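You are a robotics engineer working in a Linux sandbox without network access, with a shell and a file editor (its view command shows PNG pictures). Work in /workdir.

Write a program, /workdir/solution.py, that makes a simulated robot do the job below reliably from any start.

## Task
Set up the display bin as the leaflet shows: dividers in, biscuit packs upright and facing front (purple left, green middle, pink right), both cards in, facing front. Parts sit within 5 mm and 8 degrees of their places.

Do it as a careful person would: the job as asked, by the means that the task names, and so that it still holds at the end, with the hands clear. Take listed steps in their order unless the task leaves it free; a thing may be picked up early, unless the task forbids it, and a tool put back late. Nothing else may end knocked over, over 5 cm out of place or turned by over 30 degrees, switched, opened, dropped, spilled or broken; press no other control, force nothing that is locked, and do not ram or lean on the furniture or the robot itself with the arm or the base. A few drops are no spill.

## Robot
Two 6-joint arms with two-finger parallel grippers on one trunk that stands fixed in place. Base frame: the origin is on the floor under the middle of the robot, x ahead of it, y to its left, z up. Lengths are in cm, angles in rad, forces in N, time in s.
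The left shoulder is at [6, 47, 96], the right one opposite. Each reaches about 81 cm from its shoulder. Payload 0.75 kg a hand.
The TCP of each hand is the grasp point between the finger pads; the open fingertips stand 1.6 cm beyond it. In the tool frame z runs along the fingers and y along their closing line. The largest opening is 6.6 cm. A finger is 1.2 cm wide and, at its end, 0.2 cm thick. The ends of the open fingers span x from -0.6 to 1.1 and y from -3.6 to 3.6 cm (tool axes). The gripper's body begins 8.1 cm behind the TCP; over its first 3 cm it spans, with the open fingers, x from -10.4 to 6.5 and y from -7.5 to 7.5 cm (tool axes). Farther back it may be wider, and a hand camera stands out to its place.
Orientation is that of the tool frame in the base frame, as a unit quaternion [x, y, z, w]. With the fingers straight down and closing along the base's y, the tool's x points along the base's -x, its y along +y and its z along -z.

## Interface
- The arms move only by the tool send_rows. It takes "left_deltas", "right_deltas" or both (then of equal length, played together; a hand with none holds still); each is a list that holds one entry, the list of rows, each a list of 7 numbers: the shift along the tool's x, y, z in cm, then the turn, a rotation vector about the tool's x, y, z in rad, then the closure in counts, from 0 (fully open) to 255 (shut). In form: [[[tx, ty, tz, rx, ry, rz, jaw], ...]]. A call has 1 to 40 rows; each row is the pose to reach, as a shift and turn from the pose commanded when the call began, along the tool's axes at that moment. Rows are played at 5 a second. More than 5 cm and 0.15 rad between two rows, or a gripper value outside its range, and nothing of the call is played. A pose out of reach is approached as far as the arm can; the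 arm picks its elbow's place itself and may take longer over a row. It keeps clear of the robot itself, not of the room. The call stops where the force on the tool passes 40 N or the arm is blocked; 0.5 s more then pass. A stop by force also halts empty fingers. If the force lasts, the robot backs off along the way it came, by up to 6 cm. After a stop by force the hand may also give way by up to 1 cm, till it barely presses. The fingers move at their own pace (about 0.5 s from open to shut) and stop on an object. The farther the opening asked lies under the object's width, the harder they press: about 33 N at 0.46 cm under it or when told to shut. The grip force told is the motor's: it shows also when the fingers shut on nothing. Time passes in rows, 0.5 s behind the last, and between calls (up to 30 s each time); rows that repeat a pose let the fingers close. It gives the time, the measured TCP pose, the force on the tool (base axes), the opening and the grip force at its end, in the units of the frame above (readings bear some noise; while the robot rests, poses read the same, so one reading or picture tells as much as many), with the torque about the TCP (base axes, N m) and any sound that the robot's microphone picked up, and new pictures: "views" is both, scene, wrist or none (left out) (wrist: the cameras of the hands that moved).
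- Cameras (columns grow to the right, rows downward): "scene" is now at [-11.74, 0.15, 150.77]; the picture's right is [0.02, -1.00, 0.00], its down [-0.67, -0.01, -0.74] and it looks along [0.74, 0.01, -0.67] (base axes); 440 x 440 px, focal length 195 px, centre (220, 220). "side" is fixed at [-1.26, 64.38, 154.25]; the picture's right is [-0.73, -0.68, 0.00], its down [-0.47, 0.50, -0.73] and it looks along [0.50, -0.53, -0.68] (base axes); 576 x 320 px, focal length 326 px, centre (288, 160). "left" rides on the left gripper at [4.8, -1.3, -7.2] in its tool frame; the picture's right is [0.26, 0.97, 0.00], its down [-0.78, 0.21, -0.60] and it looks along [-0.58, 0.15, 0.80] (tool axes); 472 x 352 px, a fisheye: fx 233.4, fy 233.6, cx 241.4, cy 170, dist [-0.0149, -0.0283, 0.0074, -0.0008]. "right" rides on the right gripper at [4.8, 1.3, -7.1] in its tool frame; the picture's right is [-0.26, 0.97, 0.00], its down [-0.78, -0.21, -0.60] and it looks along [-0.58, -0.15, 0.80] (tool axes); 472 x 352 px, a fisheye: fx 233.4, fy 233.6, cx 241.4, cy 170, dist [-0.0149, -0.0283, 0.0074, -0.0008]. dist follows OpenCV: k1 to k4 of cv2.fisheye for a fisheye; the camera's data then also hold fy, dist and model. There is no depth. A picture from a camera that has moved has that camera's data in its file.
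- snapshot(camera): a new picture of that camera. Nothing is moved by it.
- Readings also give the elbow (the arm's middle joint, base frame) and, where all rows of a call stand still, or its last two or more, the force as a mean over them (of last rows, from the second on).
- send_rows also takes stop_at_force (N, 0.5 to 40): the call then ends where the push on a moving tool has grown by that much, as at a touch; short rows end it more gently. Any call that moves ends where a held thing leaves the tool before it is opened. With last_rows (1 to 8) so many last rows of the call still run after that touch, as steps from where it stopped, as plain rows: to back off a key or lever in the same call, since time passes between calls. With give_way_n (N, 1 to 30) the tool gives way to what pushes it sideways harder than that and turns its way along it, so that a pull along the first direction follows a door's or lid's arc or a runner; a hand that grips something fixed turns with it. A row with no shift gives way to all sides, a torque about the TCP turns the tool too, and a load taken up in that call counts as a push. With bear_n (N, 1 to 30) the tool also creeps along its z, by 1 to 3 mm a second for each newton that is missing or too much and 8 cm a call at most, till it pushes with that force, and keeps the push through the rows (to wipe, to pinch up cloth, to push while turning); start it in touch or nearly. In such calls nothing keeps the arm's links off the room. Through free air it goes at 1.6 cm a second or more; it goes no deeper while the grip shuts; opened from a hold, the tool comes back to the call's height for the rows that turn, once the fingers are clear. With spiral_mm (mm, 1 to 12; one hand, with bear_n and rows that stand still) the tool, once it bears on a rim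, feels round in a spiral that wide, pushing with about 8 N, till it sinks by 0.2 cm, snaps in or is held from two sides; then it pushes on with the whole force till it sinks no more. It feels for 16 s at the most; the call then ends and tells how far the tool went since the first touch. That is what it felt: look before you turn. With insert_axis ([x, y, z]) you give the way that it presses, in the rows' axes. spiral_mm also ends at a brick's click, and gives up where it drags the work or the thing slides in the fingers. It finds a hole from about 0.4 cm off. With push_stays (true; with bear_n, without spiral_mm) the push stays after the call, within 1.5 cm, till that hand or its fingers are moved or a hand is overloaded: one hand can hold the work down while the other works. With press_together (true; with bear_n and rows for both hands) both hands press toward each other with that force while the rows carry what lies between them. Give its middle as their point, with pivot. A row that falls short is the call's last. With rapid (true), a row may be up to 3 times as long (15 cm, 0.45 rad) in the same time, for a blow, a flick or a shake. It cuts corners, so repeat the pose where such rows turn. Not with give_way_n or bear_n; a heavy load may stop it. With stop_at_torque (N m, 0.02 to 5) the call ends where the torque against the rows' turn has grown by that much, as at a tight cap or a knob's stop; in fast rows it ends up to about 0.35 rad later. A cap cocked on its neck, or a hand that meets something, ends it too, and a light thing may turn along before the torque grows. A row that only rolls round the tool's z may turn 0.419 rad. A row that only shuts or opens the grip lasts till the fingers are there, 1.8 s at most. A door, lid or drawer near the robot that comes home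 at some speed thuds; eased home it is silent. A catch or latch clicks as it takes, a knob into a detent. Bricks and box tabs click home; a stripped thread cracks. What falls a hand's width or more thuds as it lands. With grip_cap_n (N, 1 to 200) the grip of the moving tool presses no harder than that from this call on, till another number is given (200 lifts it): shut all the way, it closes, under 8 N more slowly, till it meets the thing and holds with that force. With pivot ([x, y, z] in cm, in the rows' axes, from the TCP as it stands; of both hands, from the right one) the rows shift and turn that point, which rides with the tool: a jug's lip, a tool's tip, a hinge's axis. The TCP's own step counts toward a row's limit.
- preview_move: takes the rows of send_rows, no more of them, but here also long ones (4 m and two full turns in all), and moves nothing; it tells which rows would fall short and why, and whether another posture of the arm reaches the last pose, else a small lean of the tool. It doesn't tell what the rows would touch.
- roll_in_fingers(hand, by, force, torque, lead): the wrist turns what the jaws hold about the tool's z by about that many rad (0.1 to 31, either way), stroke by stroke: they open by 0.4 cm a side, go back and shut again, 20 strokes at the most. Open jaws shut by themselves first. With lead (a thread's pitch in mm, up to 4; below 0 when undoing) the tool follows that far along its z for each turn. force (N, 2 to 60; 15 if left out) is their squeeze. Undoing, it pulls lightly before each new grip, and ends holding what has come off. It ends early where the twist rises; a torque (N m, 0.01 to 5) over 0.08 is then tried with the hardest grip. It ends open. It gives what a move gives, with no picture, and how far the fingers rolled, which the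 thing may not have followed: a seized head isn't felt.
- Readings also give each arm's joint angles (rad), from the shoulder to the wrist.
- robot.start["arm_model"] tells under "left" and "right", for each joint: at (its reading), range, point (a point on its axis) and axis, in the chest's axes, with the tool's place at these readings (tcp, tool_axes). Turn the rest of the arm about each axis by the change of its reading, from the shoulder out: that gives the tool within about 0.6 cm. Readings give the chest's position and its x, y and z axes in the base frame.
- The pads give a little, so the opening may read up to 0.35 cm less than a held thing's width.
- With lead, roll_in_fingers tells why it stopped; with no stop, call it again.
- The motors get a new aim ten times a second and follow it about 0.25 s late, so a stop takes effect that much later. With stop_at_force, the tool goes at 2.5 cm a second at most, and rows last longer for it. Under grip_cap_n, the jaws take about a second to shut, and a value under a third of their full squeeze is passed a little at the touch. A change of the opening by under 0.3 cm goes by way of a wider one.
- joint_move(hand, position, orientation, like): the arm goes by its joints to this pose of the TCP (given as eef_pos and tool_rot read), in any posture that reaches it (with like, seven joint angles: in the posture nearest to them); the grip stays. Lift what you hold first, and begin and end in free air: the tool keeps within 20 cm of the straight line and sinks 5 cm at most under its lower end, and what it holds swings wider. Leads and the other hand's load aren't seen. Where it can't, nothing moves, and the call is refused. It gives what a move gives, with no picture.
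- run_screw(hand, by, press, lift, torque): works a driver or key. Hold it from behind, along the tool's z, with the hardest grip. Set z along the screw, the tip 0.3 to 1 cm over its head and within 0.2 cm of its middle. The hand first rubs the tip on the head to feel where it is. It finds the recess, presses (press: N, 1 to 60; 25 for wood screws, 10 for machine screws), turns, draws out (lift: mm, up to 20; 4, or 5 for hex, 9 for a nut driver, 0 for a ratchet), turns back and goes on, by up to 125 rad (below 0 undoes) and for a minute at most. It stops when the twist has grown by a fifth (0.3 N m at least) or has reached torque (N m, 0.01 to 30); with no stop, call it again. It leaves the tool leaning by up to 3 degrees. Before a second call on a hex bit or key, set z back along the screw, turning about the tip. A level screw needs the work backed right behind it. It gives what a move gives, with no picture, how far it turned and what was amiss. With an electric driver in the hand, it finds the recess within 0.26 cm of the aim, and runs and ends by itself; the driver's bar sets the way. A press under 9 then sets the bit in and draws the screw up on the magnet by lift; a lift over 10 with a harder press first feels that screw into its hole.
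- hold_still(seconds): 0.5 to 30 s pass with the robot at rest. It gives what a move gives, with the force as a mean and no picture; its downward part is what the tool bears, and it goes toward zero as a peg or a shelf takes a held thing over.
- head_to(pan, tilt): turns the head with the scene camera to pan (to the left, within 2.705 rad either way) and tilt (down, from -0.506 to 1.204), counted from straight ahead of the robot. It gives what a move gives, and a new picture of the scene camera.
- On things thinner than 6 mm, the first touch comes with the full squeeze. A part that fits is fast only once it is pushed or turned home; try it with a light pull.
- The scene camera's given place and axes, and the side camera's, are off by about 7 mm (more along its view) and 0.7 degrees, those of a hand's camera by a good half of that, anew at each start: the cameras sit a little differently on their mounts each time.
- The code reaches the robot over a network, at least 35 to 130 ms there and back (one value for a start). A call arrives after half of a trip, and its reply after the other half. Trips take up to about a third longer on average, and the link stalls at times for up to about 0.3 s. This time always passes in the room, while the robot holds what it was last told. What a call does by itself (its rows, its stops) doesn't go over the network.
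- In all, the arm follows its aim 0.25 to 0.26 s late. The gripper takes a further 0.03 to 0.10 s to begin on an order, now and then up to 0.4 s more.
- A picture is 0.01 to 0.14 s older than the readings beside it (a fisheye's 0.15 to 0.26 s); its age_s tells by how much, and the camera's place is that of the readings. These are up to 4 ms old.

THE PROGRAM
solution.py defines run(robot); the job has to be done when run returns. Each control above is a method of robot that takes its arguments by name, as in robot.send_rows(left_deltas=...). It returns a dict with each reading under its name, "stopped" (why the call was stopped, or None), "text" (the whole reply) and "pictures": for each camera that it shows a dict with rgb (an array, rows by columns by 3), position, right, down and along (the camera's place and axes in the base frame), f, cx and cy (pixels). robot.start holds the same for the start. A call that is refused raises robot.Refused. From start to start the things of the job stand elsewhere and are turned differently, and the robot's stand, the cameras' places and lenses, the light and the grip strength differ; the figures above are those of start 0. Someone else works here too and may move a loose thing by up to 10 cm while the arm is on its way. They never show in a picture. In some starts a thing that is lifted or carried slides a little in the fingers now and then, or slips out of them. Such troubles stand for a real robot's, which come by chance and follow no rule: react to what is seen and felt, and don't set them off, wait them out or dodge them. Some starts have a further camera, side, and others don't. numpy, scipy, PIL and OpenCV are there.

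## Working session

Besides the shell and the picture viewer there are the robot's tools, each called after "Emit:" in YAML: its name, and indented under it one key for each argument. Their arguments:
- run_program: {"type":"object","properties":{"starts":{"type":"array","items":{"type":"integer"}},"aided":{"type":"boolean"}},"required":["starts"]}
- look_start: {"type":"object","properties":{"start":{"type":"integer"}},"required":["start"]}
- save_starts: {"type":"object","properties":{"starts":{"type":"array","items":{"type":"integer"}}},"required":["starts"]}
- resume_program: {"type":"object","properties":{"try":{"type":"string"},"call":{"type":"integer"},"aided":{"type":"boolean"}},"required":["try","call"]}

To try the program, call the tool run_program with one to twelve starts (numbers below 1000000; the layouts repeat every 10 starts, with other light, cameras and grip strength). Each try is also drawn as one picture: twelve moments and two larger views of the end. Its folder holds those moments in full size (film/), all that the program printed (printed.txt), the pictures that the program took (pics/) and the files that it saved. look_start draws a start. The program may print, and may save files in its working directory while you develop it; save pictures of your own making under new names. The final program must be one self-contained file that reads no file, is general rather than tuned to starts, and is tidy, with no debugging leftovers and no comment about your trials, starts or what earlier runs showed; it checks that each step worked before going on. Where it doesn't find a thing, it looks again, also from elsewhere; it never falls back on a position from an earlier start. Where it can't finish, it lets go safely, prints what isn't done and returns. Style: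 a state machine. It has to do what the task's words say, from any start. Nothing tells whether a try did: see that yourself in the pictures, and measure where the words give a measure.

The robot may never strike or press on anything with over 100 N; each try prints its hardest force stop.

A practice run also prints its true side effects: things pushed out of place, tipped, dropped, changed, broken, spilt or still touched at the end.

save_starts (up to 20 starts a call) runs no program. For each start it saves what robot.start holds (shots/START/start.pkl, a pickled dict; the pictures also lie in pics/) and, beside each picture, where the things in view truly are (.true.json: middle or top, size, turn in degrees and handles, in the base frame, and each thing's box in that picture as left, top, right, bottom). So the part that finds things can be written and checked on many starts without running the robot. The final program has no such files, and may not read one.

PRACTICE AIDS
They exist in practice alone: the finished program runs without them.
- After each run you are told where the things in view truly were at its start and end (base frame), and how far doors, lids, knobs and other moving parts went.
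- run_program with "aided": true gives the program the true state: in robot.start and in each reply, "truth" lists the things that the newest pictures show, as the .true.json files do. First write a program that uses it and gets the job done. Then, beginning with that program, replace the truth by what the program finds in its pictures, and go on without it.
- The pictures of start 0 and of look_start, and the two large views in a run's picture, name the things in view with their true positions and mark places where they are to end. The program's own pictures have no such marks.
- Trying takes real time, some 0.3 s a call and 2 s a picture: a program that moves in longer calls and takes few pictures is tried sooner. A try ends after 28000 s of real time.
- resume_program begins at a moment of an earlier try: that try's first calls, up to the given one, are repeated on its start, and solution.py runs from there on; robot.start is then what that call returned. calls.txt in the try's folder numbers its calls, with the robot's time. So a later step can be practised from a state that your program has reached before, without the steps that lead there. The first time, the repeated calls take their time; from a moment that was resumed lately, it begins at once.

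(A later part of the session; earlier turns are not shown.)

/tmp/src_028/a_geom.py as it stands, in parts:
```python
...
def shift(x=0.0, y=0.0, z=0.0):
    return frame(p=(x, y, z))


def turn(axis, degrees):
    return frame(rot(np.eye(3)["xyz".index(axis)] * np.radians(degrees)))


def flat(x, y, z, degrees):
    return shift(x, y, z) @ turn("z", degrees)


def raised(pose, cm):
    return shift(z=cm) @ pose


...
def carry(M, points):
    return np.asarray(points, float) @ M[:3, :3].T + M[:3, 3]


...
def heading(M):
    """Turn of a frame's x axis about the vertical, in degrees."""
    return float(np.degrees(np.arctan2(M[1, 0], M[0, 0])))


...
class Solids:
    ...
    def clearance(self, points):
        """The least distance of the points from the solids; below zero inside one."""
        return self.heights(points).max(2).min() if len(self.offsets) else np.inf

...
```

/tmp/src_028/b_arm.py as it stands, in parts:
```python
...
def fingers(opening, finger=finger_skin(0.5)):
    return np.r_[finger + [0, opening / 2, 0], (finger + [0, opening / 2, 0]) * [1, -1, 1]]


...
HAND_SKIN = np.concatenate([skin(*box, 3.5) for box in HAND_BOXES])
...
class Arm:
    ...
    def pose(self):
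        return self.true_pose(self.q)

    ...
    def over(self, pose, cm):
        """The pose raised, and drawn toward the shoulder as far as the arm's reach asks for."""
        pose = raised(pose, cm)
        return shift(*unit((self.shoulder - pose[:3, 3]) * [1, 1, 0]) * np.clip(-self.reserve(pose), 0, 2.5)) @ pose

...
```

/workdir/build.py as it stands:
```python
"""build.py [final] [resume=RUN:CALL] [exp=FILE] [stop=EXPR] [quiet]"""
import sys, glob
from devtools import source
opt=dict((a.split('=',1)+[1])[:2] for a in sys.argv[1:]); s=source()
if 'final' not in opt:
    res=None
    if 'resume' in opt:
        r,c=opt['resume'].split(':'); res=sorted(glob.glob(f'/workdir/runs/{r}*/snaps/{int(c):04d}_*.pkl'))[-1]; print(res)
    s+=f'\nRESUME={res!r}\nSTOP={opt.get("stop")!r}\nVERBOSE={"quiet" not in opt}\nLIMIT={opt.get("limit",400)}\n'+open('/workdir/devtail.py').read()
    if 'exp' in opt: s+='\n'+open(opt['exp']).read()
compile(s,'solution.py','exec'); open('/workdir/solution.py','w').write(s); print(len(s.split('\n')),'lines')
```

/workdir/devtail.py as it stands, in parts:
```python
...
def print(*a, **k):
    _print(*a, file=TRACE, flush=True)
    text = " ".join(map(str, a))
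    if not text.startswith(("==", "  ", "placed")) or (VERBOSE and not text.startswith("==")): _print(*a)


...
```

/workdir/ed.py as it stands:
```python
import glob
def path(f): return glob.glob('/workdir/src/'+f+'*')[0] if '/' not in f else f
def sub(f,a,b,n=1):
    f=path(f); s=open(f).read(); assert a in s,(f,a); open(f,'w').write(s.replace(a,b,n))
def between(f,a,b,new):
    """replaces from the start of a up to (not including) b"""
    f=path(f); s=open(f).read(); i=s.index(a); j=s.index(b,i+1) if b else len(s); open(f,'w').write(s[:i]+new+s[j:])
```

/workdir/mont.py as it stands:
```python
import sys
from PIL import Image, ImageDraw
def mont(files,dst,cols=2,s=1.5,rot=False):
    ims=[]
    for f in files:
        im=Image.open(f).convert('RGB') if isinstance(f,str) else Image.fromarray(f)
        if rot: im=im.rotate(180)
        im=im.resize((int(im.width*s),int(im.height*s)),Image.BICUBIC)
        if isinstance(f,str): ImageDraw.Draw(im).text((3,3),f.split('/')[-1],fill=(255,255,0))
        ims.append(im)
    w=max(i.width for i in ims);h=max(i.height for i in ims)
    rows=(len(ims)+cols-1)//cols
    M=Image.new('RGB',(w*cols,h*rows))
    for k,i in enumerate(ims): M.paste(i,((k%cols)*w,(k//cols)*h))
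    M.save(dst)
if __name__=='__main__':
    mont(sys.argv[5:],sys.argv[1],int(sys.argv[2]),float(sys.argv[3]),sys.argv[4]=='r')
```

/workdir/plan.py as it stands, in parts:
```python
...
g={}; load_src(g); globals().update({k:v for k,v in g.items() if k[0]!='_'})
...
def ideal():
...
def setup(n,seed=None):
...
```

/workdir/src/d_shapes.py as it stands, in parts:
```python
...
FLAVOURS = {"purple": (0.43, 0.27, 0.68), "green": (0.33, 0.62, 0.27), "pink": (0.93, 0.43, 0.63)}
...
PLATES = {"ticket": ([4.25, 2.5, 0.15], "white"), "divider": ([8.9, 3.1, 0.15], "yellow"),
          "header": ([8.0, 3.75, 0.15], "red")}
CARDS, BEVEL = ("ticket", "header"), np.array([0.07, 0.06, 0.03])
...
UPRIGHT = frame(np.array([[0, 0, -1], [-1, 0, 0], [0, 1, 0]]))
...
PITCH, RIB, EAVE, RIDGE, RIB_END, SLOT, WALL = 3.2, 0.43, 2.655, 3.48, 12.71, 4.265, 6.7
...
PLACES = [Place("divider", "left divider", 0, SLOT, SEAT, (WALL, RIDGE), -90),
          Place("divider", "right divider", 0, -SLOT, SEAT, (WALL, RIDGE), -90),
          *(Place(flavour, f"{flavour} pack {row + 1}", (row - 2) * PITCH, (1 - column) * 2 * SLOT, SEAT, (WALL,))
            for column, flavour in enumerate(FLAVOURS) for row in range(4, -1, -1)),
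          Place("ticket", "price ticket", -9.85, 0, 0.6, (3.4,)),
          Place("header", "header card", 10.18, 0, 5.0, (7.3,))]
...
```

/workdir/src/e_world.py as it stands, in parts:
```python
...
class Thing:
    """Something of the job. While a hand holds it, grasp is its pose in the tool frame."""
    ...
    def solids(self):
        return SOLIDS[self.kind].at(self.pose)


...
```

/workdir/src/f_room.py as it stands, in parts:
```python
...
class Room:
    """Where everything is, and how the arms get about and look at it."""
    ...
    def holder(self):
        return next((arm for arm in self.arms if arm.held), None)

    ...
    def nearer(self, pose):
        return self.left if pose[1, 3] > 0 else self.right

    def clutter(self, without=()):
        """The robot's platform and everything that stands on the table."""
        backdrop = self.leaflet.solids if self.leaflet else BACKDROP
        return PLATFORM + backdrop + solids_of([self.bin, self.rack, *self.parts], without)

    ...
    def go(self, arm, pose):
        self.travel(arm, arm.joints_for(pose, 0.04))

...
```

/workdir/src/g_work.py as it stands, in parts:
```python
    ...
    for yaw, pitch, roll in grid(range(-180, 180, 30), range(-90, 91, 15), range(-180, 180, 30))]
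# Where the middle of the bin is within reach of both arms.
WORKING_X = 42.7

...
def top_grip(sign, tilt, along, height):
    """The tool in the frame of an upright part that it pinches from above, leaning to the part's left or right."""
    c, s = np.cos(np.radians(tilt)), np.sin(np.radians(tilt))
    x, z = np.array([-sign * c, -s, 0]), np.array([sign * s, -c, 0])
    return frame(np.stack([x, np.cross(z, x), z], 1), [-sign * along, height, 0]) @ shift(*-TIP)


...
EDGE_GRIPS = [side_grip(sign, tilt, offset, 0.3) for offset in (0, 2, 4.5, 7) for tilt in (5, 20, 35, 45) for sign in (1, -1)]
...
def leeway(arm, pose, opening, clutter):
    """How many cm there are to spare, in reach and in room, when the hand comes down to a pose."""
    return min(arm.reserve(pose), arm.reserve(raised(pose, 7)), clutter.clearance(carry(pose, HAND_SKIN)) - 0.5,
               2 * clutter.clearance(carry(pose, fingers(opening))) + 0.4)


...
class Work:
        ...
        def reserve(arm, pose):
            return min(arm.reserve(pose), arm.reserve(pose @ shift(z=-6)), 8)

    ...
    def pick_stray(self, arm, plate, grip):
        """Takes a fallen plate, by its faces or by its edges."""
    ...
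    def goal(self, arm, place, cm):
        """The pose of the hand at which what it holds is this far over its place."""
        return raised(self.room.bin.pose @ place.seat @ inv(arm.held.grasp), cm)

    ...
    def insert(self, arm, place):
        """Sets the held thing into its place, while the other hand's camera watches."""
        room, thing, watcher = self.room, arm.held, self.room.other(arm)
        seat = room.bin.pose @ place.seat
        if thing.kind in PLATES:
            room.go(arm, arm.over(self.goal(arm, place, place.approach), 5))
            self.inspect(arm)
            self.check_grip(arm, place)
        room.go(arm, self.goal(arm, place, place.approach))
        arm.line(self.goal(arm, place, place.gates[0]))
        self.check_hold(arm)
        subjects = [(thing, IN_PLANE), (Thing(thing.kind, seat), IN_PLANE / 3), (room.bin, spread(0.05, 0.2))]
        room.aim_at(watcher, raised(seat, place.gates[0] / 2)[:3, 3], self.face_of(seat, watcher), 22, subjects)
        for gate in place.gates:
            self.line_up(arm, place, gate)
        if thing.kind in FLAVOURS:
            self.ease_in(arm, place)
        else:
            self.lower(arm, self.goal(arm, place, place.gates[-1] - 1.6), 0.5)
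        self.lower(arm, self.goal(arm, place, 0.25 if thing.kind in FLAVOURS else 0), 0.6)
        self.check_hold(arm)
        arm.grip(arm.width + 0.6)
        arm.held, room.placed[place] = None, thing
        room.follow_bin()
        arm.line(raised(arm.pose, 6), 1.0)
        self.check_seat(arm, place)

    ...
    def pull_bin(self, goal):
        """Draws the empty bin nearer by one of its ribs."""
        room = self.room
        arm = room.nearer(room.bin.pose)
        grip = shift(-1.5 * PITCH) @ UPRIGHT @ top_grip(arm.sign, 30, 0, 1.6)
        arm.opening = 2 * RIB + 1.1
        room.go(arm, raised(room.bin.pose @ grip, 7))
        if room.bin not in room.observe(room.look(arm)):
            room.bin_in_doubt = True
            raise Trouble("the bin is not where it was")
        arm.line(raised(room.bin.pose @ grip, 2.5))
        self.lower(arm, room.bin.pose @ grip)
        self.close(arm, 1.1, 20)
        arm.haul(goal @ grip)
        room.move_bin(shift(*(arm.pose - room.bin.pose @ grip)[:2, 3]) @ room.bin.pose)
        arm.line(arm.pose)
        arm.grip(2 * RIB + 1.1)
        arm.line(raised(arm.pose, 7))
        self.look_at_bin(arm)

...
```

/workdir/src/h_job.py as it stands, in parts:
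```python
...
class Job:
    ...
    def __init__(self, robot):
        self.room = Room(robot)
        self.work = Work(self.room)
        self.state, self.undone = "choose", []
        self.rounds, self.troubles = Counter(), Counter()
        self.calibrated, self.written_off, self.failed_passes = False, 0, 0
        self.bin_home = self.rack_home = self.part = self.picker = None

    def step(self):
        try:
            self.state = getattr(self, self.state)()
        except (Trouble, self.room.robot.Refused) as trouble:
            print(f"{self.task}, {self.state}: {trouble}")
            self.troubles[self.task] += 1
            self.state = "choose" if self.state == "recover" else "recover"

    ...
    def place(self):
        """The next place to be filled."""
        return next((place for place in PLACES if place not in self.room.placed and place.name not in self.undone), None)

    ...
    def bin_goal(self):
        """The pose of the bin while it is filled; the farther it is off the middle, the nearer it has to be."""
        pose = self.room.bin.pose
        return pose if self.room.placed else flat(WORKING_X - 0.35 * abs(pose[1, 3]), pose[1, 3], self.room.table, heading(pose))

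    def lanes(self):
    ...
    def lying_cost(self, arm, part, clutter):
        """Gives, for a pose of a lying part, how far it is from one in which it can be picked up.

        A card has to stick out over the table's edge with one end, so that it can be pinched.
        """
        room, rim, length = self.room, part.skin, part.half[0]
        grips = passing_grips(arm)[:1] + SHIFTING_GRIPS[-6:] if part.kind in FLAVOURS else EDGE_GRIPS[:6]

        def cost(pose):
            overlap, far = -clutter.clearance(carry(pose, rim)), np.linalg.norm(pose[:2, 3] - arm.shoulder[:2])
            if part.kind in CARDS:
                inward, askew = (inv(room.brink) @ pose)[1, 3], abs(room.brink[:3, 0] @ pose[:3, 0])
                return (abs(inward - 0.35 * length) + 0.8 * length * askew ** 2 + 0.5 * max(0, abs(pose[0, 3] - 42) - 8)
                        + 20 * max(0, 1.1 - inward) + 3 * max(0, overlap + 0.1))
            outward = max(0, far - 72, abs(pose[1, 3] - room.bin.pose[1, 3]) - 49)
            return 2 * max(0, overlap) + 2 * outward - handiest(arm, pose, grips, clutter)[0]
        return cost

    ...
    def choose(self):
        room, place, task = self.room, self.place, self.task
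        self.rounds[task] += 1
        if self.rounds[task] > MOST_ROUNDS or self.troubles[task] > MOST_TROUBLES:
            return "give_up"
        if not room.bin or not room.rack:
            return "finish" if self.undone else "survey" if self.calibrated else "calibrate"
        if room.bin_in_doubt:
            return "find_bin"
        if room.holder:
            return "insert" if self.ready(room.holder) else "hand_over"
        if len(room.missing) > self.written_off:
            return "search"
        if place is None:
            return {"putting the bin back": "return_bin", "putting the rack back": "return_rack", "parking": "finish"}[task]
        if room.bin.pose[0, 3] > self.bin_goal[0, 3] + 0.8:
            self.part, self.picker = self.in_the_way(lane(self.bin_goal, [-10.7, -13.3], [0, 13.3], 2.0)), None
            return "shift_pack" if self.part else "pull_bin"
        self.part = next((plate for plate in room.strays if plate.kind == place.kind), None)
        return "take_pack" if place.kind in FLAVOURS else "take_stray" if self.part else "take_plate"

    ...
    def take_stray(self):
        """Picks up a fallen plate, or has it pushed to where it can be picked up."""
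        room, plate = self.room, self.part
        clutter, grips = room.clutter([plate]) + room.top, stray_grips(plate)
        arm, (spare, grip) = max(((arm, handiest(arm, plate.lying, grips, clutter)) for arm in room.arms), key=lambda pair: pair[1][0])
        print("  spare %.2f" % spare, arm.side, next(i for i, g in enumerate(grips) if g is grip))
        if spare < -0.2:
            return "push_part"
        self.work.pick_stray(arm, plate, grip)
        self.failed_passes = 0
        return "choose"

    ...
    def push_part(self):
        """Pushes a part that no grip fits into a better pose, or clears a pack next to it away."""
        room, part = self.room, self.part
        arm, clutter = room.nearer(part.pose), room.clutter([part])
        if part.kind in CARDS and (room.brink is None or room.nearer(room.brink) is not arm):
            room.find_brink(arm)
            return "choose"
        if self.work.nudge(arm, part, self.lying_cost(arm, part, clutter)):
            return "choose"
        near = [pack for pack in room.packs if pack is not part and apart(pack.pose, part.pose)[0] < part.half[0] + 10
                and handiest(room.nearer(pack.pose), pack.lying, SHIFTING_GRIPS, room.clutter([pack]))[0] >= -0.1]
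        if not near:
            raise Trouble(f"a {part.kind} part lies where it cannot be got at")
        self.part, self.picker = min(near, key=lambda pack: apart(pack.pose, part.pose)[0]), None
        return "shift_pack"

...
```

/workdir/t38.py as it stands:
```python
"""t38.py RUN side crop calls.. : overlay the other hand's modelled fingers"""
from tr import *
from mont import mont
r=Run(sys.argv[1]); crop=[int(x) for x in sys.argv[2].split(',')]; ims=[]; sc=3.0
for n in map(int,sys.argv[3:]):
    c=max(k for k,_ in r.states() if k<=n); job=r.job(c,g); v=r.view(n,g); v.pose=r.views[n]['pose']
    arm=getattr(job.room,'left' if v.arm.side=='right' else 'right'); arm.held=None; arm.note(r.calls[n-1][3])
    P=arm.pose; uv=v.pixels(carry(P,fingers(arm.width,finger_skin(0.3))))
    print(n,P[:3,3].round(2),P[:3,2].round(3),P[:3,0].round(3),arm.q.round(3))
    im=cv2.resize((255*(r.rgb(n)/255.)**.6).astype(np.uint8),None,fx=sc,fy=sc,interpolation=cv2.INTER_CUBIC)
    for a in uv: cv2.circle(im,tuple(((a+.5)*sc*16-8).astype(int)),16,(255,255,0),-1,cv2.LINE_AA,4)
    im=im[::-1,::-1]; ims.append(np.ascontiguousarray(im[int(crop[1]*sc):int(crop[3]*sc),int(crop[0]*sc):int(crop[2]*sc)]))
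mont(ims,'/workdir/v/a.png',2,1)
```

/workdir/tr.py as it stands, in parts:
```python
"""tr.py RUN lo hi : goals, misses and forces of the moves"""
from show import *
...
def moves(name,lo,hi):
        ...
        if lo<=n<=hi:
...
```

```bash
cd /workdir; cat fake.py | head -60; python - <<'E'
from ed import *
sub('g','''    return min(arm.reserve(pose), arm.reserve(raised(pose, 7)), clutter.clearance(carry(pose, HAND_SKIN)) - 0.5,
               2 * clutter.clearance(carry(pose, fingers(opening))) + 0.4)''','''    reach = min(arm.reserve(pose), arm.reserve(raised(pose, 7)))
    if reach < -3:
        return reach
    return min(reach, clutter.clearance(carry(pose, HAND_SKIN)) - 0.5, 2 * clutter.clearance(carry(pose, fingers(opening))) + 0.4)''')
sub('h',"SHIFTING_GRIPS[-6:] if part.kind in FLAVOURS else EDGE_GRIPS[:6]","SHIFTING_GRIPS[-6:] if part.kind in FLAVOURS else EDGE_GRIPS")
E
cat > plan2.py <<'E'
"""plan2.py KIND lo hi : planning dry run with a plate lying flat somewhere"""
from plan import *
ideal()
def find_stray(s,kind,guess):
    p=Thing(kind,guess); s.strays.append(p); return True
Room.find_stray=find_stray
def find_brink(s,arm): s.brink=flat(45,-59 if arm.sign<0 else 62,74,90+90*arm.sign)
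Room.find_brink=find_brink
Room.read_card=lambda s,c,v:None
V='v' in sys.argv
if not V: g['print']=lambda *a:None
else: g['print']=lambda *a:None if str(a[0]).startswith(('  g','  o','placed')) else print('   ',*a)
kind=sys.argv[1]
for seed in range(int(sys.argv[2]),int(sys.argv[3])):
    rng=np.random.default_rng(seed); job=setup(seed%10); room=job.room
    while job.task!='right divider' if kind=='divider' and seed%2 else not (job.state=='take_plate' and room.bin.pose[0,3]<44): job.step()
    if kind!='divider':
        room.packs=[]
        for pl in PLACES[:17+(kind=='header')]: room.placed[pl]=Thing(pl.kind,room.bin.pose@pl.seat)
        room.stock={i:p for i,p in room.stock.items() if p.kind=='header' or p.kind==kind}
    i=min(i for i,p in room.stock.items() if p.kind==kind); p=room.stock.pop(i)
    while True:
        t=rng.uniform(0,1); xy=room.rack.pose[:2,3]*(1-t)+room.bin.pose[:2,3]*t+rng.normal(0,5,2); P=flat(*xy,74.15,rng.uniform(-180,180))@turn('x',180*rng.integers(2))
        if room.clutter().clearance(carry(P,p.skin))>0.1: break
    p.pose=P; room.strays.append(p); job.state='choose'; task=job.task; t=time.time(); C=collections.Counter()
    while job.state and job.task==task: C[job.state]+=1; s=job.state; job.step()
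    print(seed,P[:2,3].round(0),round(heading(P)),'FAIL' if job.undone else 'ok',{k:C[k] for k in('push_part','shift_pack','hand_over','let_go','recover') if C[k]},[(q.pose[:2,3].round(0),round(heading(q.pose))) for q in room.strays],'%.0fs'%(time.time()-t),flush=True)
E
(timeout 570 python plan2.py divider 0 15 > /tmp/p1.txt 2>&1 &) ; timeout 570 python plan2.py divider 15 30 > /tmp/p2.txt 2>&1; sleep 5; cat /tmp/p1.txt /tmp/p2.txt
```

```text
"""dry run of solution.py against a kinematic stand-in (no pictures)"""
import pickle, numpy as np, sys, os
from scipy.spatial.transform import Rotation as Rot
class Fake:
    class Refused(Exception): pass
    def __init__(s,n=0):
        s.start=pickle.load(open(f'/workdir/shots/{n}/start.pkl','rb')); s.s={k:v for k,v in s.start.items() if k!='pictures'}; s.s['stopped']=None; s.s['text']=''
    def joint_move(s,hand,position,orientation): s.s[hand+'_eef_pos']=position; s.s[hand+'_tool_rot']=orientation; return dict(s.s)
    def send_rows(s,**k):
        for h in('left','right'):
            if h+'_deltas' in k:
                rows=np.array(k[h+'_deltas'][0]); r=rows[-1]; R=Rot.from_quat(s.s[h+'_tool_rot']); s.s['time']+=.2*len(rows)+.5
                assert np.linalg.norm(np.diff(np.r_[[np.zeros(7)],rows][:,:3],axis=0),axis=1).max()<5
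                s.s[h+'_eef_pos']=np.array(s.s[h+'_eef_pos'])+R.apply(r[:3]); s.s[h+'_tool_rot']=(R*Rot.from_rotvec(r[3:6])).as_quat(); s.s[h+'_width']=6.6*(1-r[6]/255) or 2.
        return dict(s.s)
    def hold_still(s,seconds): return dict(s.s)
    def snapshot(s,camera): return {'pictures':{camera:s.start['pictures'][camera]},'text':''}
if __name__=='__main__':
    os.makedirs('/tmp/fk',exist_ok=True); os.chdir('/tmp/fk'); g={'__name__':'solution'}; exec(compile(open('/workdir/solution.py').read(),'/workdir/solution.py','exec'),g)
    g['calibrate_mount']=lambda *a:True
    f=Fake()
    if g['RESUME']:
        for a in g['_load'](g['RESUME'],None)[1].room.arms: f.joint_move(a.side,a.aim[:3,3],Rot.from_matrix(a.aim[:3,:3]).as_quat())
    g['Arm'].command=lambda s,q,w:s.read_pose(q)
    g['run'](f)
0 [60. -9.] 101 FAIL {'push_part': 11, 'shift_pack': 1, 'recover': 9} [(array([58., -9.]), 88)] 55s
1 [ 62. -18.] 62 ok {'hand_over': 1} [] 4s
2 [ 62. -17.] 117 ok {'push_part': 1, 'hand_over': 1} [] 6s
3 [ 50. -23.] 46 ok {'hand_over': 1} [] 4s
4 [ 59. -14.] -127 ok {'hand_over': 2} [] 5s
5 [ 53. -28.] 45 ok {'hand_over': 2} [] 3s
6 [ 64. -15.] 119 ok {'push_part': 1, 'hand_over': 1} [] 6s
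7 [ 64. -14.] -66 ok {'push_part': 2, 'hand_over': 1} [] 11s
8 [62. -9.] -62 FAIL {'push_part': 12, 'recover': 9} [(array([59., -4.]), -91)] 41s
9 [ 58. -27.] 56 ok {'hand_over': 2} [] 3s
10 [ 62. -27.] 66 ok {'hand_over': 1} [] 2s
11 [ 60. -13.] 59 ok {'hand_over': 1} [] 4s
12 [ 63. -18.] 106 ok {'push_part': 1, 'hand_over': 1} [] 5s
13 [ 55. -16.] 65 ok {'hand_over': 1} [] 5s
14 [ 59. -21.] -125 ok {'hand_over': 1} [] 2s
15 [ 60. -20.] -160 ok {'hand_over': 3, 'recover': 1} [] 4s
16 [ 64. -14.] 85 FAIL {'push_part': 11, 'shift_pack': 1, 'recover': 9} [(array([ 64., -10.]), 73)] 47s
17 [63. -6.] -63 FAIL {'push_part': 12, 'shift_pack': 1, 'recover': 9} [(array([59., -6.]), -94)] 47s
18 [ 66. -28.] 43 ok {'hand_over': 1} [] 4s
19 [ 59. -24.] -158 ok {'hand_over': 2} [] 3s
20 [ 65. -19.] -92 ok {'push_part': 1, 'hand_over': 1} [] 7s
21 [ 63. -12.] -55 ok {'push_part': 1, 'hand_over': 1} [] 7s
22 [ 63. -22.] -72 ok {'push_part': 1, 'hand_over': 1} [] 6s
23 [ 72. -44.] -125 FAIL {'push_part': 10, 'shift_pack': 1, 'recover': 9} [(array([ 72., -44.]), -125)] 41s
24 [ 56. -23.] 115 ok {'hand_over': 1} [] 3s
25 [ 54. -27.] -130 ok {'hand_over': 2} [] 3s
26 [ 61. -17.] -64 ok {'push_part': 1, 'hand_over': 1} [] 7s
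27 [ 49. -24.] 74 ok {'hand_over': 1} [] 5s
28 [63. -9.] -108 FAIL {'push_part': 10, 'shift_pack': 1, 'recover': 9} [(array([63., -9.]), -108)] 46s
29 [ 63. -17.] -43 ok {'push_part': 1, 'hand_over': 2} [] 6s
```

```bash
cd /workdir; python build.py resume=026_start17:179 limit=200 "stop=job.undone or len(job.room.placed)>0"
```

```text
/workdir/runs/026_start17/snaps/0179_recover.pkl
2778 lines
```

Emit:
resume_program:
  try: "026_start17"
  call: 179

```text
start 17: the program ran to its end; ended at 471 s after 73 calls; force stops 0; side effects: none; picture: runs/033_start17/film.png
truly, at the start (base frame, cm): bin divider middle [75.6, -31.4, 77.6], turned -121.0 degrees; bin divider middle [78.2, -33.0, 77.6], turned -121.0 degrees; price ticket middle [72.9, -29.8, 77.0], turned -121.0 degrees; header card middle [80.8, -34.6, 78.2], turned -121.0 degrees; blueberry biscuit pack middle [57.6, -46.6, 75.0], turned -60.0 degrees; blueberry biscuit pack middle [38.3, 21.2, 75.0], turned -90.0 degrees; blueberry biscuit pack middle [72.2, 33.8, 75.0], turned -78.0 degrees; blueberry biscuit pack middle [34.7, -31.8, 75.0], turned -119.0 degrees; blueberry biscuit pack middle [48.3, 21.2, 75.0], turned -106.0 degrees; matcha biscuit pack middle [56.9, -33.7, 75.0], turned 81.0 degrees; matcha biscuit pack middle [55.4, 33.2, 75.0], turned -56.0 degrees; matcha biscuit pack middle [39.4, -44.5, 75.0], turned -102.0 degrees; matcha biscuit pack middle [55.0, 45.0, 75.0], turned -91.0 degrees; matcha biscuit pack middle [68.2, 45.7, 75.0], turned -115.0 degrees; strawberry biscuit pack middle [34.9, 32.4, 75.0], turned -73.0 degrees; strawberry biscuit pack middle [32.0, -15.1, 75.0], turned -87.0 degrees
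truly, at the end (base frame, cm): bin divider middle [63.9, -4.4, 74.1], turned -130.0 degrees; bin divider middle [73.2, -32.6, 77.6], turned -132.0 degrees; price ticket middle [68.8, -28.7, 77.0], turned -132.0 degrees; header card middle [75.4, -34.6, 78.2], turned -132.0 degrees; blueberry biscuit pack middle [57.6, -46.6, 75.0], turned -60.0 degrees; blueberry biscuit pack middle [38.3, 21.2, 75.0], turned -90.0 degrees; blueberry biscuit pack middle [72.2, 33.8, 75.0], turned -78.0 degrees; blueberry biscuit pack middle [34.7, -31.8, 75.0], turned -119.0 degrees; blueberry biscuit pack middle [48.3, 21.2, 75.0], turned -106.0 degrees; matcha biscuit pack middle [41.3, -22.1, 75.0], turned -91.0 degrees; matcha biscuit pack middle [55.4, 33.2, 75.0], turned -56.0 degrees; matcha biscuit pack middle [39.4, -44.5, 75.0], turned -102.0 degrees; matcha biscuit pack middle [55.0, 45.0, 75.0], turned -91.0 degrees; matcha biscuit pack middle [68.2, 45.7, 75.0], turned -115.0 degrees; strawberry biscuit pack middle [34.9, 32.4, 75.0], turned -73.0 degrees; strawberry biscuit pack middle [27.4, -21.9, 75.0], turned 0.0 degrees
  stray 1.00/188 [62.53 -6.97 74.33] 45 [ 0. -0.  1.] [0.03 0.03 0.04 0.01 0.01 0.  ]
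  spare -0.95 right 76
push from [62.56 -6.98] 45 expect [61.66 -6.02] 42
  stray 0.96/188 [62.11 -6.39 74.4 ] -138 [-0.    0.03  1.  ] [0.04 0.02 0.05 0.02 0.01 0.  ]
  spare -0.91 right 77
push from [62.14 -6.39] -138 expect [64.47 -5.25] -130
  stray 0.96/180 [63.29 -4.06 74.36] 51 [ 0.01 -0.    1.  ] [0.04 0.03 0.05 0.01 0.01 0.01]
  spare -0.92 right 84
  spare -0.94 right 84
left divider, push_part: a divider part lies where it cannot be got at
  spare -0.94 right 84
left divider, push_part: a divider part lies where it cannot be got at
  spare -0.94 right 84
left divider, push_part: a divider part lies where it cannot be got at
  spare -0.94 right 84
left divider, push_part: a divider part lies where it cannot be got at
  spare -0.94 right 84
left divider, push_part: a divider part lies where it cannot be got at
  spare -0.94 right 84
left divider, push_part: a divider part lies where it cannot be got at
  spare -0.94 right 84
left divider, push_part: a divider part lies where it cannot be got at
  spare -0.94 right 84
left divider, push_part: a divider part lies where it cannot be got at
  spare -0.94 right 84
left divider, push_part: a divider part lies where it cannot be got at
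  table 74.20 offsets [array([ 1.8, -0.2,  0.3, -4.7,  3.8,  2.1]), array([ 0.7, -0.2,  0.2, -0.4, -0.5, -2.4])]
   bin [41.58  1.27] -4.5
   rack [ 71.74 -31.32] -41.6
   15 packs: pu 71.2 34.3 -77 c2; gr 67.0 46.1 -114 c2; pi 58.9 22.5 -107 c2; pi 33.9 32.4 -73 c2; pu 37.4 21.3 -89 c2; pu 47.5 21.3 -105 c2; gr 54.4 33.4 -56 c2; pi 45.2 46.1 -67 c2; pu 34.5 -31.7 -118 c2; gr 53.9 45.1 -91 c2; pu 57.4 -46.2 -59 c2; gr 39.2 -44.3 -101 c2; pi 27.1 -21.8 0 c2; gr 41.0 -21.9 -90 c2; pi 29.1 -42.0 -91 c2
calls 252 pictures 11 robot time 471.2 real 209 cpu 75
```

```bash
cd /workdir; python - <<'E'
from ed import *
sub('h','''        pose = self.room.bin.pose
        return pose if self.room.placed else flat(WORKING_X - 0.35 * abs(pose[1, 3]), pose[1, 3], self.room.table, heading(pose))
''','''        room, pose = self.room, self.room.bin.pose
        x = NEAREST_X if self.cramped else WORKING_X - 0.35 * abs(pose[1, 3])
        return pose if room.holder or self.bin_loaded else flat(x, pose[1, 3], room.table, heading(pose))

    @property
    def bin_loaded(self):
        return any(place.kind in FLAVOURS for place in self.room.placed)
''')
sub('h',"return pose if room.holder or self.bin_loaded else","return pose if self.bin_loaded or (room.holder and room.holder.held.kind in PLATES) else")
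sub('h',"self.calibrated, self.written_off, self.failed_passes = False, 0, 0","self.calibrated, self.cramped, self.written_off, self.failed_passes = False, False, 0, 0")
sub('h',"        if room.bin.pose[0, 3] > self.bin_goal[0, 3] + 0.8:\n","        if not -3 < room.bin.pose[0, 3] - self.bin_goal[0, 3] < 0.8:\n")
sub('h','''        self.work.pick_stray(arm, plate, grip)
        self.failed_passes = 0
''','''        self.work.pick_stray(arm, plate, grip)
        self.failed_passes, self.cramped = 0, False
''')
sub('h','''        if part.kind in CARDS and (room.brink''','''        if part.kind in PLATES and not (self.cramped or self.bin_loaded) and room.bin.solids.clearance(carry(part.pose, part.skin)) < 8:
            self.cramped = True
            return "choose"
        if part.kind in CARDS and (room.brink''')
sub('h',"return 2 * max(0, overlap) + 2 * outward - handiest","return 2 * max(0, overlap) + 2 * outward + 0.1 * far * (part.kind in PLATES) - handiest")
sub('g','''# Where the middle of the bin is within reach of both arms.
WORKING_X = 42.7''','''# Where the middle of the bin is within reach of both arms, and how near it may come to free the table behind it.
WORKING_X, NEAREST_X = 42.7, 33.0''')
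sub('g','''        """Draws the empty bin nearer by one of its ribs."""
        room = self.room
        arm = room.nearer(room.bin.pose)
        grip = shift(-1.5 * PITCH) @ UPRIGHT @ top_grip(arm.sign, 30, 0, 1.6)
''','''        """Draws the bin along by one of its ribs, before there are packs in it."""
        room = self.room
        arm = room.nearer(room.bin.pose)
        grip = shift(-1.5 * PITCH) @ UPRIGHT @ top_grip(arm.sign, 10 if room.placed else 30, 0, 1.6)
''')
sub('g','''        if thing.kind in PLATES:
            room.go(arm, arm.over(self.goal(arm, place, place.approach), 5))''','''        if thing.kind in CARDS and thing.pose[0, 3] > room.bin.pose[0, 3] + 15:
            room.go(arm, shift(room.bin.pose[0, 3] + 5 - thing.pose[0, 3]) @ arm.pose)
        if thing.kind in PLATES:
            room.go(arm, arm.over(self.goal(arm, place, place.approach), 5))''')
E
for s in 0 8 16 17 28; do timeout 200 python plan2.py divider $s $((s+1)); done
```

```text
0 [60. -9.] 101 ok {'push_part': 2, 'hand_over': 1} [] 6s
8 [62. -9.] -62 ok {'push_part': 3, 'hand_over': 1} [] 9s
16 [ 64. -14.] 85 ok {'push_part': 2, 'hand_over': 1} [] 7s
17 [63. -6.] -63 ok {'push_part': 3, 'hand_over': 2} [] 8s
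28 [63. -9.] -108 ok {'push_part': 1, 'hand_over': 1} [] 2s
```

```bash
cd /workdir; sed -i 's/top_grip(arm.sign, 10 if room.placed else 30, 0, 1.6)/top_grip(arm.sign, 18 if room.placed else 30, 0, 1.6)/' src/g_work.py; python build.py resume=026_start17:179 limit=300 "stop=job.undone or len(job.room.placed)>2"
```

```text
/workdir/runs/026_start17/snaps/0179_recover.pkl
2788 lines
```

Emit:
resume_program:
  try: "026_start17"
  call: 179

```text
start 17: the program ran to its end; ended at 651 s after 213 calls; force stops 0; side effects: none; picture: runs/034_start17/film.png
truly, at the start (base frame, cm): bin divider middle [75.6, -31.4, 77.6], turned -121.0 degrees; bin divider middle [78.2, -33.0, 77.6], turned -121.0 degrees; price ticket middle [72.9, -29.8, 77.0], turned -121.0 degrees; header card middle [80.8, -34.6, 78.2], turned -121.0 degrees; blueberry biscuit pack middle [57.6, -46.6, 75.0], turned -60.0 degrees; blueberry biscuit pack middle [38.3, 21.2, 75.0], turned -90.0 degrees; blueberry biscuit pack middle [72.2, 33.8, 75.0], turned -78.0 degrees; blueberry biscuit pack middle [34.7, -31.8, 75.0], turned -119.0 degrees; blueberry biscuit pack middle [48.3, 21.2, 75.0], turned -106.0 degrees; matcha biscuit pack middle [56.9, -33.7, 75.0], turned 81.0 degrees; matcha biscuit pack middle [55.4, 33.2, 75.0], turned -56.0 degrees; matcha biscuit pack middle [39.4, -44.5, 75.0], turned -102.0 degrees; matcha biscuit pack middle [55.0, 45.0, 75.0], turned -91.0 degrees; matcha biscuit pack middle [68.2, 45.7, 75.0], turned -115.0 degrees; strawberry biscuit pack middle [34.9, 32.4, 75.0], turned -73.0 degrees; strawberry biscuit pack middle [32.0, -15.1, 75.0], turned -87.0 degrees
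truly, at the end (base frame, cm): bin divider middle [44.2, 4.9, 77.5], turned -12.0 degrees; bin divider middle [42.4, -3.7, 77.5], turned 168.0 degrees; price ticket middle [68.8, -28.7, 77.0], turned -132.0 degrees; header card middle [75.4, -34.6, 78.2], turned -132.0 degrees; blueberry biscuit pack middle [51.2, 7.6, 77.3], turned -102.0 degrees; blueberry biscuit pack middle [38.3, 21.2, 75.0], turned -90.0 degrees; blueberry biscuit pack middle [72.2, 33.8, 75.0], turned -78.0 degrees; blueberry biscuit pack middle [34.7, -31.8, 75.0], turned -119.0 degrees; blueberry biscuit pack middle [48.3, 21.2, 75.0], turned -106.0 degrees; matcha biscuit pack middle [41.3, -22.1, 75.0], turned -91.0 degrees; matcha biscuit pack middle [55.4, 33.2, 75.0], turned -56.0 degrees; matcha biscuit pack middle [39.4, -44.5, 75.0], turned -102.0 degrees; matcha biscuit pack middle [55.0, 45.0, 75.0], turned -91.0 degrees; matcha biscuit pack middle [68.2, 45.7, 75.0], turned -115.0 degrees; strawberry biscuit pack middle [34.9, 32.4, 75.0], turned -73.0 degrees; strawberry biscuit pack middle [27.4, -21.9, 75.0], turned 0.0 degrees
  stray 0.84/187 [62.55 -6.95 74.31] 45 [ 0. -0.  1.] [0.04 0.03 0.04 0.01 0.01 0.  ]
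  spare -0.94 right 76
  spare -0.25 right 76
push from [62.57 -6.95] 45 expect [60.36 -5.71] 36
  stray 0.85/185 [61.25 -5.54 74.37] 37 [ 0.   -0.03  1.  ] [0.04 0.02 0.05 0.02 0.01 0.  ]
  spare -0.18 right 76
  grasp 1.00/66 [-1.   0.7 -2.2 -0.1  0.3  0.5] 6.16
  grasp 1.00/66 [-0.5 -1.3  2.4  0.2 -0.4  0.1] 0.21
  grasp 1.00/87 [ 0.4 -0.3 -0.9  0.2 -0.1  0. ] 0.21
  grasp 0.99/86 [ 0.9  0.8 -0.9  0.1 -0.1 -0.4] 0.21
  off [-0.27  2.02 -1.82 -0.28 -0.03 -1.55]
  grasp 0.99/86 [-0.4  0.4 -0.6  0.  -0.1  0.1] 0.21
  off [ 0.41  0.69 -1.31  0.41  1.28 -1.39]
  grasp 1.00/86 [ 0.3  0.7 -0.2 -0.1 -0.1  0.1] 0.21
  off [ 0.4   0.23 -0.59  0.4   0.91 -0.11]
placed left divider 0.93/73 [ 0.4  1.9  0.1 -0.8 -0.4 -0.6]
  display 0.78/290 [ 1.1 -1.2  0.2 -0.4  0.1 -4.4]
  rack 0.99/68 [ 1.7 -1.  -0.   0.  -0.   0. ]
  plate 0 0.93/28 [1.4 0.1 1.2 4.9 0.  0. ]
  plate 2 0.98/66 [ 0.4  0.2  1.8  6.2  0.3 -0.1]
  plate 3 0.84/50 [ 0.2  0.1  2.7  5.3 -0.1  0. ]
  grasp 0.95/85 [ 0.4  0.6  0.1 -0.1  0.   0.5] 0.21
  grasp 0.99/85 [-0.7 -0.3 -0.1  0.1 -0.  -0.5] 0.21
  off [-0.29  0.92 -0.17 -0.3  -0.51  0.04]
  grasp 0.93/81 [ 0.3 -0.1 -0.4  0.1 -0.1  0.1] 0.21
  off [ 0.19  1.46 -0.36  0.19  1.34  0.06]
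placed right divider 0.85/76 [ 0.6  1.9 -0.9 -1.8  0.2 -0.4]
  grasp 1.00/34 [-1.3 -0.6  0.6  0.3  1.6 -1.1] 5.75
  grasp 1.00/43 [ 1.4 -1.8 -2.   0.1 -2.   0.3] 2.08
  grasp 1.00/44 [ 0.2 -1.  -0.2  0.  -0.1  0.4] 2.08
  off [ 0.78 -0.8  -0.82  0.78 -0.19 -0.91]
  grasp 1.00/42 [-0.2 -0.4 -0.2  0.  -0.  -0.1] 2.08
placed purple pack 5 0.79/38 [-0.1 -1.4  0.6  1.2 -1.2  0.6]
  table 74.16 offsets [array([ 1.8, -0.1,  0.3, -4.7,  3.8,  2. ]), array([ 0.7, -0.2,  0.2, -0.4, -0.6, -2.4])]
   bin [42.69  0.69] -11.5
   rack [ 71.93 -31.38] -41.9
   14 packs: pu 71.2 34.3 -77 c2; gr 67.0 46.1 -114 c2; pi 58.9 22.6 -107 c2; pi 33.9 32.4 -73 c2; pu 37.4 21.3 -89 c2; pu 47.5 21.3 -105 c2; gr 54.4 33.4 -56 c2; pi 45.2 46.1 -67 c2; pu 34.5 -31.7 -118 c2; gr 53.9 45.1 -91 c2; pi 58.7 -20.0 -72 c2; gr 39.2 -44.4 -101 c2; pi 27.0 -21.9 0 c2; gr 40.9 -21.9 -90 c2
calls 392 pictures 34 robot time 650.8 real 420 cpu 43
```

```bash
cd /workdir; python - <<'E'
from ed import *
sub('g',"grip = shift(-1.5 * PITCH) @ UPRIGHT","rib = 1.5 * PITCH * np.sign(goal[0, 3] - room.bin.pose[0, 3])\n        grip = shift(rib) @ UPRIGHT")
E
ls runs/027_start23/snaps | awk -F_ '$1>620 && $1<760' | tr '\n' ' '; python build.py resume=027_start23:646 limit=700
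```

```text
0634_choose.pkl 0634_take_pack.pkl 0642_hand_over.pkl 0644_recover.pkl 0646_choose.pkl 0646_search.pkl 0706_choose.pkl 0706_take_pack.pkl 0714_hand_over.pkl 0724_insert.pkl 0745_choose.pkl 0745_take_pack.pkl 0757_hand_over.pkl /workdir/runs/027_start23/snaps/0646_search.pkl
2789 lines
```

Emit:
resume_program:
  try: "027_start23"
  call: 646

```text
start 23: the program ran to its end; ended at 1873 s after 415 calls; force stops 0; side effects: none; picture: runs/035_start23/film.png
truly, at the start (base frame, cm): bin divider middle [65.7, -35.1, 77.6], turned -104.0 degrees; bin divider middle [68.6, -35.8, 77.6], turned -104.0 degrees; price ticket middle [62.6, -34.3, 77.0], turned -104.0 degrees; header card middle [71.6, -36.5, 78.2], turned -104.0 degrees; blueberry biscuit pack middle [54.8, -45.8, 75.0], turned -89.0 degrees; blueberry biscuit pack middle [31.1, 15.7, 75.0], turned -81.0 degrees; blueberry biscuit pack middle [74.1, 31.6, 75.0], turned -93.0 degrees; blueberry biscuit pack middle [38.5, -31.9, 75.0], turned -97.0 degrees; blueberry biscuit pack middle [55.4, 20.8, 75.0], turned -108.0 degrees; matcha biscuit pack middle [52.4, -32.7, 75.0], turned -69.0 degrees; matcha biscuit pack middle [55.2, 31.2, 75.0], turned -78.0 degrees; matcha biscuit pack middle [45.1, -44.3, 75.0], turned -86.0 degrees; matcha biscuit pack middle [53.3, 46.3, 75.0], turned -94.0 degrees; matcha biscuit pack middle [61.9, 42.2, 75.0], turned -93.0 degrees; strawberry biscuit pack middle [42.4, 25.3, 75.0], turned -2.0 degrees; strawberry biscuit pack middle [41.2, -21.2, 75.0], turned -117.0 degrees
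truly, at the end (base frame, cm): bin divider middle [50.3, 5.3, 77.5], turned -177.0 degrees; bin divider middle [50.7, -3.2, 77.5], turned -177.0 degrees; price ticket middle [40.8, 0.7, 77.1], turned -87.0 degrees; header card middle [60.9, 1.6, 82.7], turned -87.0 degrees; blueberry biscuit pack middle [53.6, 9.9, 77.2], turned -87.0 degrees; blueberry biscuit pack middle [50.4, 9.4, 77.2], turned -87.0 degrees; blueberry biscuit pack middle [44.0, 9.1, 77.2], turned -87.0 degrees; blueberry biscuit pack middle [56.8, 9.9, 77.2], turned -87.0 degrees; blueberry biscuit pack middle [47.2, 9.4, 77.2], turned -87.0 degrees; matcha biscuit pack middle [47.2, 0.9, 77.3], turned -87.0 degrees; matcha biscuit pack middle [53.6, 1.2, 77.3], turned -87.0 degrees; matcha biscuit pack middle [44.1, 0.8, 77.3], turned -87.0 degrees; matcha biscuit pack middle [50.4, 0.9, 77.3], turned -87.0 degrees; matcha biscuit pack middle [56.8, 1.3, 77.3], turned -87.0 degrees; strawberry biscuit pack middle [51.2, -7.1, 77.2], turned -87.0 degrees; strawberry biscuit pack middle [54.4, -7.5, 77.2], turned -87.0 degrees
  0.  -0.  -0.   1.1] 2.05
  grasp 0.89/53 [-1.4  1.6 -0.3  0.  -0.  -1.5] 2.05
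  off [-2.38  2.55 -0.56 -2.4   0.62 -0.61]
  grasp 0.92/50 [-0.2  0.  -0.2  0.  -0.  -0.2] 2.05
placed pink pack 3 0.84/34 [-1.9  0.  -1.2 -0.4 -0.4  0.7]
push from [63.41 19.85] -90 expect [63.33 19.05] -60
  grasp 0.99/30 [ 2.3 -0.7  0.3  0.2 -0.2  0.2] 5.74
  grasp 1.00/39 [-1.6 -0.5 -1.8  0.3  1.3  0.2] 2.05
  grasp 0.87/48 [-0.7  0.7 -0.2  0.   0.  -0.4] 2.05
  off [-0.51 -0.34 -0.11 -0.52 -0.69 -0.12]
  grasp 0.93/45 [-0.4  0.  -0.1  0.   0.   0.3] 2.05
placed pink pack 2 0.80/35 [-1.4 -0.3 -1.1 -0.2  1.3 -0.6]
push from [ 61.81 -20.4 ] -75 expect [ 61.69 -19.2 ] -93
pink pack 1, take_pack: the right fingers shut to 4.42 cm, not to 5.80
push from [ 61.88 -19.27] -88 expect [ 62.01 -20.18] -116
  grasp 0.99/35 [-0.7  2.3 -1.4  0.2 -3.5  1.2] 5.74
  grasp 1.00/42 [-0.5  0.8  1.  -0.  -0.2 -0. ] 2.05
  grasp 0.91/50 [-1.9  0.8 -0.2  0.   0.   1.3] 2.05
  off [ 0.17  0.09 -1.54  0.14  2.18 -1.19]
  grasp 0.95/49 [ 0.1 -0.2 -0.2  0.   0.  -0.3] 2.05
placed pink pack 1 0.93/33 [-0.7 -0.8 -1.4 -0.  -0.1  0.2]
  rack 0.97/86 [-1.2 -0.5  0.5  0.   0.   0. ]
  plate 0 0.95/55 [-0.9  0.4  0.5  4.8  0.1 -0. ]
  plate 3 0.98/47 [-1.5  0.4 -4.1 -6.6 -0.2 -0.1]
  grasp 0.96/43 [ 0.9  2.3 -0.   0.  -0.   0.5] 0.17
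  grasp 0.90/46 [ 1.  -1.5  0.1 -0.  -0.  -0.6] 0.17
  off [-3.08  3.35 -2.51 -3.11  1.38 -3.23]
  grasp 0.88/46 [-0.6  0.2  0.1  0.  -0.  -0.1] 0.17
  off [-0.09  0.55 -0.19 -0.09  0.57 -0.24]
placed price ticket 1.00/66 [-0.5  1.7 -1.1 -0.1 -0.1  0.1]
  rack 0.97/90 [ 0.1  0.2  0.3 -0.   0.   0.2]
  plate 3 0.74/60 [ 0.7  0.   2.8  5.2 -0.2 -0.1]
  grasp 0.97/79 [ 1.4 -2.2  0.6 -0.1 -0.1  4. ] 0.2
  display 0.73/261 [ 0.4 -1.   0.4  0.2  0.   0.3]
  grasp 1.00/78 [-0.6  0.6  0.5  0.  -0.1  0.3] 0.2
  off [ 3.01 -3.29  2.41  2.99 -0.84  3.22]
  display 0.76/256 [ 0.2 -0.8  0.5  0.   0.1  0.2]
  grasp 1.00/78 [-0.4 -0.   0.3  0.1 -0.1  0.1] 0.2
  off [ 0.64 -1.   -0.14  0.63 -0.26  1.02]
placed header card 0.77/81 [-1.4  1.5 -0.1  0.5 -0.1  0.3]
  display 0.73/225 [ 2.4 -2.1  1.   0.  -0.1  0.3]
  display 0.70/133 [-4.8  9.   0.6  0.  -0.   3. ]
  display 0.61/161 [ 7.8  9.3 -0.5 -0.1  0.1  4.2]
  rack 0.99/134 [ 0.1  0.   0.6  0.  -0.  -0. ]
  table 74.10 offsets [array([ 0.3, -0.1, -0.3, -2.7,  0.6,  1.7]), array([-1. ,  0.1,  0.2,  1.9,  2.5, -3.1])]
   bin [51.39  0.56] 3.7
   rack [ 65.11 -36.04] -17.4
   0 packs: 
calls 1061 pictures 57 robot time 1872.9 real 562 cpu 52
```

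```bash
cd /workdir; head -22 runs/035_start23/trace.txt | cut -c1-120; ls runs/027_start22/snaps | awk -F_ '$1>130 && $1<230' | tr '\n' ' '; python build.py resume=027_start22:199 limit=200 "stop=len(job.room.placed)>1"
```

```text
== 646 search t=0
== 650 choose t=1118
== 650 take_pack t=1118
== 658 choose t=1132
== 658 hand_over t=1132
  grasp 0.99/32 [ 0.3  1.7  0.3  0.3  0.1 -1.1] 5.74
  grasp 1.00/38 [-1.3  0.  -2.8 -0.   1.9 -0. ] 2.05
== 668 choose t=1152
== 668 insert t=1152
  grasp 0.90/50 [ 0.3  0.4 -0.2 -0.  -0.  -0.6] 2.05
  off [-1.35  3.27 -2.61 -1.35  2.22 -2.4 ]
  grasp 0.96/47 [ 0.1 -0.1 -0.2  0.  -0.  -0. ] 2.05
placed pink pack 5 0.88/33 [-3.2 -1.  -0.5  0.1 -0.2  0.7]
== 692 choose t=1191
== 692 take_pack t=1191
== 703 choose t=1205
== 703 hand_over t=1205
  grasp 1.00/34 [-0.6  1.1  0.7  0.3 -0.1  0.2] 5.74
  grasp 0.99/44 [-0.5  0.1  0.8 -0.2 -0.8 -0.3] 2.05
== 715 choose t=1232
== 715 insert t=1232
  grasp 0.92/52 [-0.7  0.6 -0.2  0.   0.   0.6] 2.05
0133_pull_rack.pkl 0133_shift_pack.pkl 0141_put_down.pkl 0147_choose.pkl 0147_take_plate.pkl 0151_pull_rack.pkl 0155_choose.pkl 0155_take_plate.pkl 0158_pull_rack.pkl 0158_shift_pack.pkl 0165_put_down.pkl 0172_choose.pkl 0172_take_plate.pkl 0176_pull_rack.pkl 0180_choose.pkl 0180_take_plate.pkl 0183_pull_rack.pkl 0183_shift_pack.pkl 0192_recover.pkl 0195_choose.pkl 0195_take_plate.pkl 0199_pull_rack.pkl 0199_shift_pack.pkl 0203_recover.pkl 0205_choose.pkl 0205_search.pkl /workdir/runs/027_start22/snaps/0199_shift_pack.pkl
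2789 lines
```

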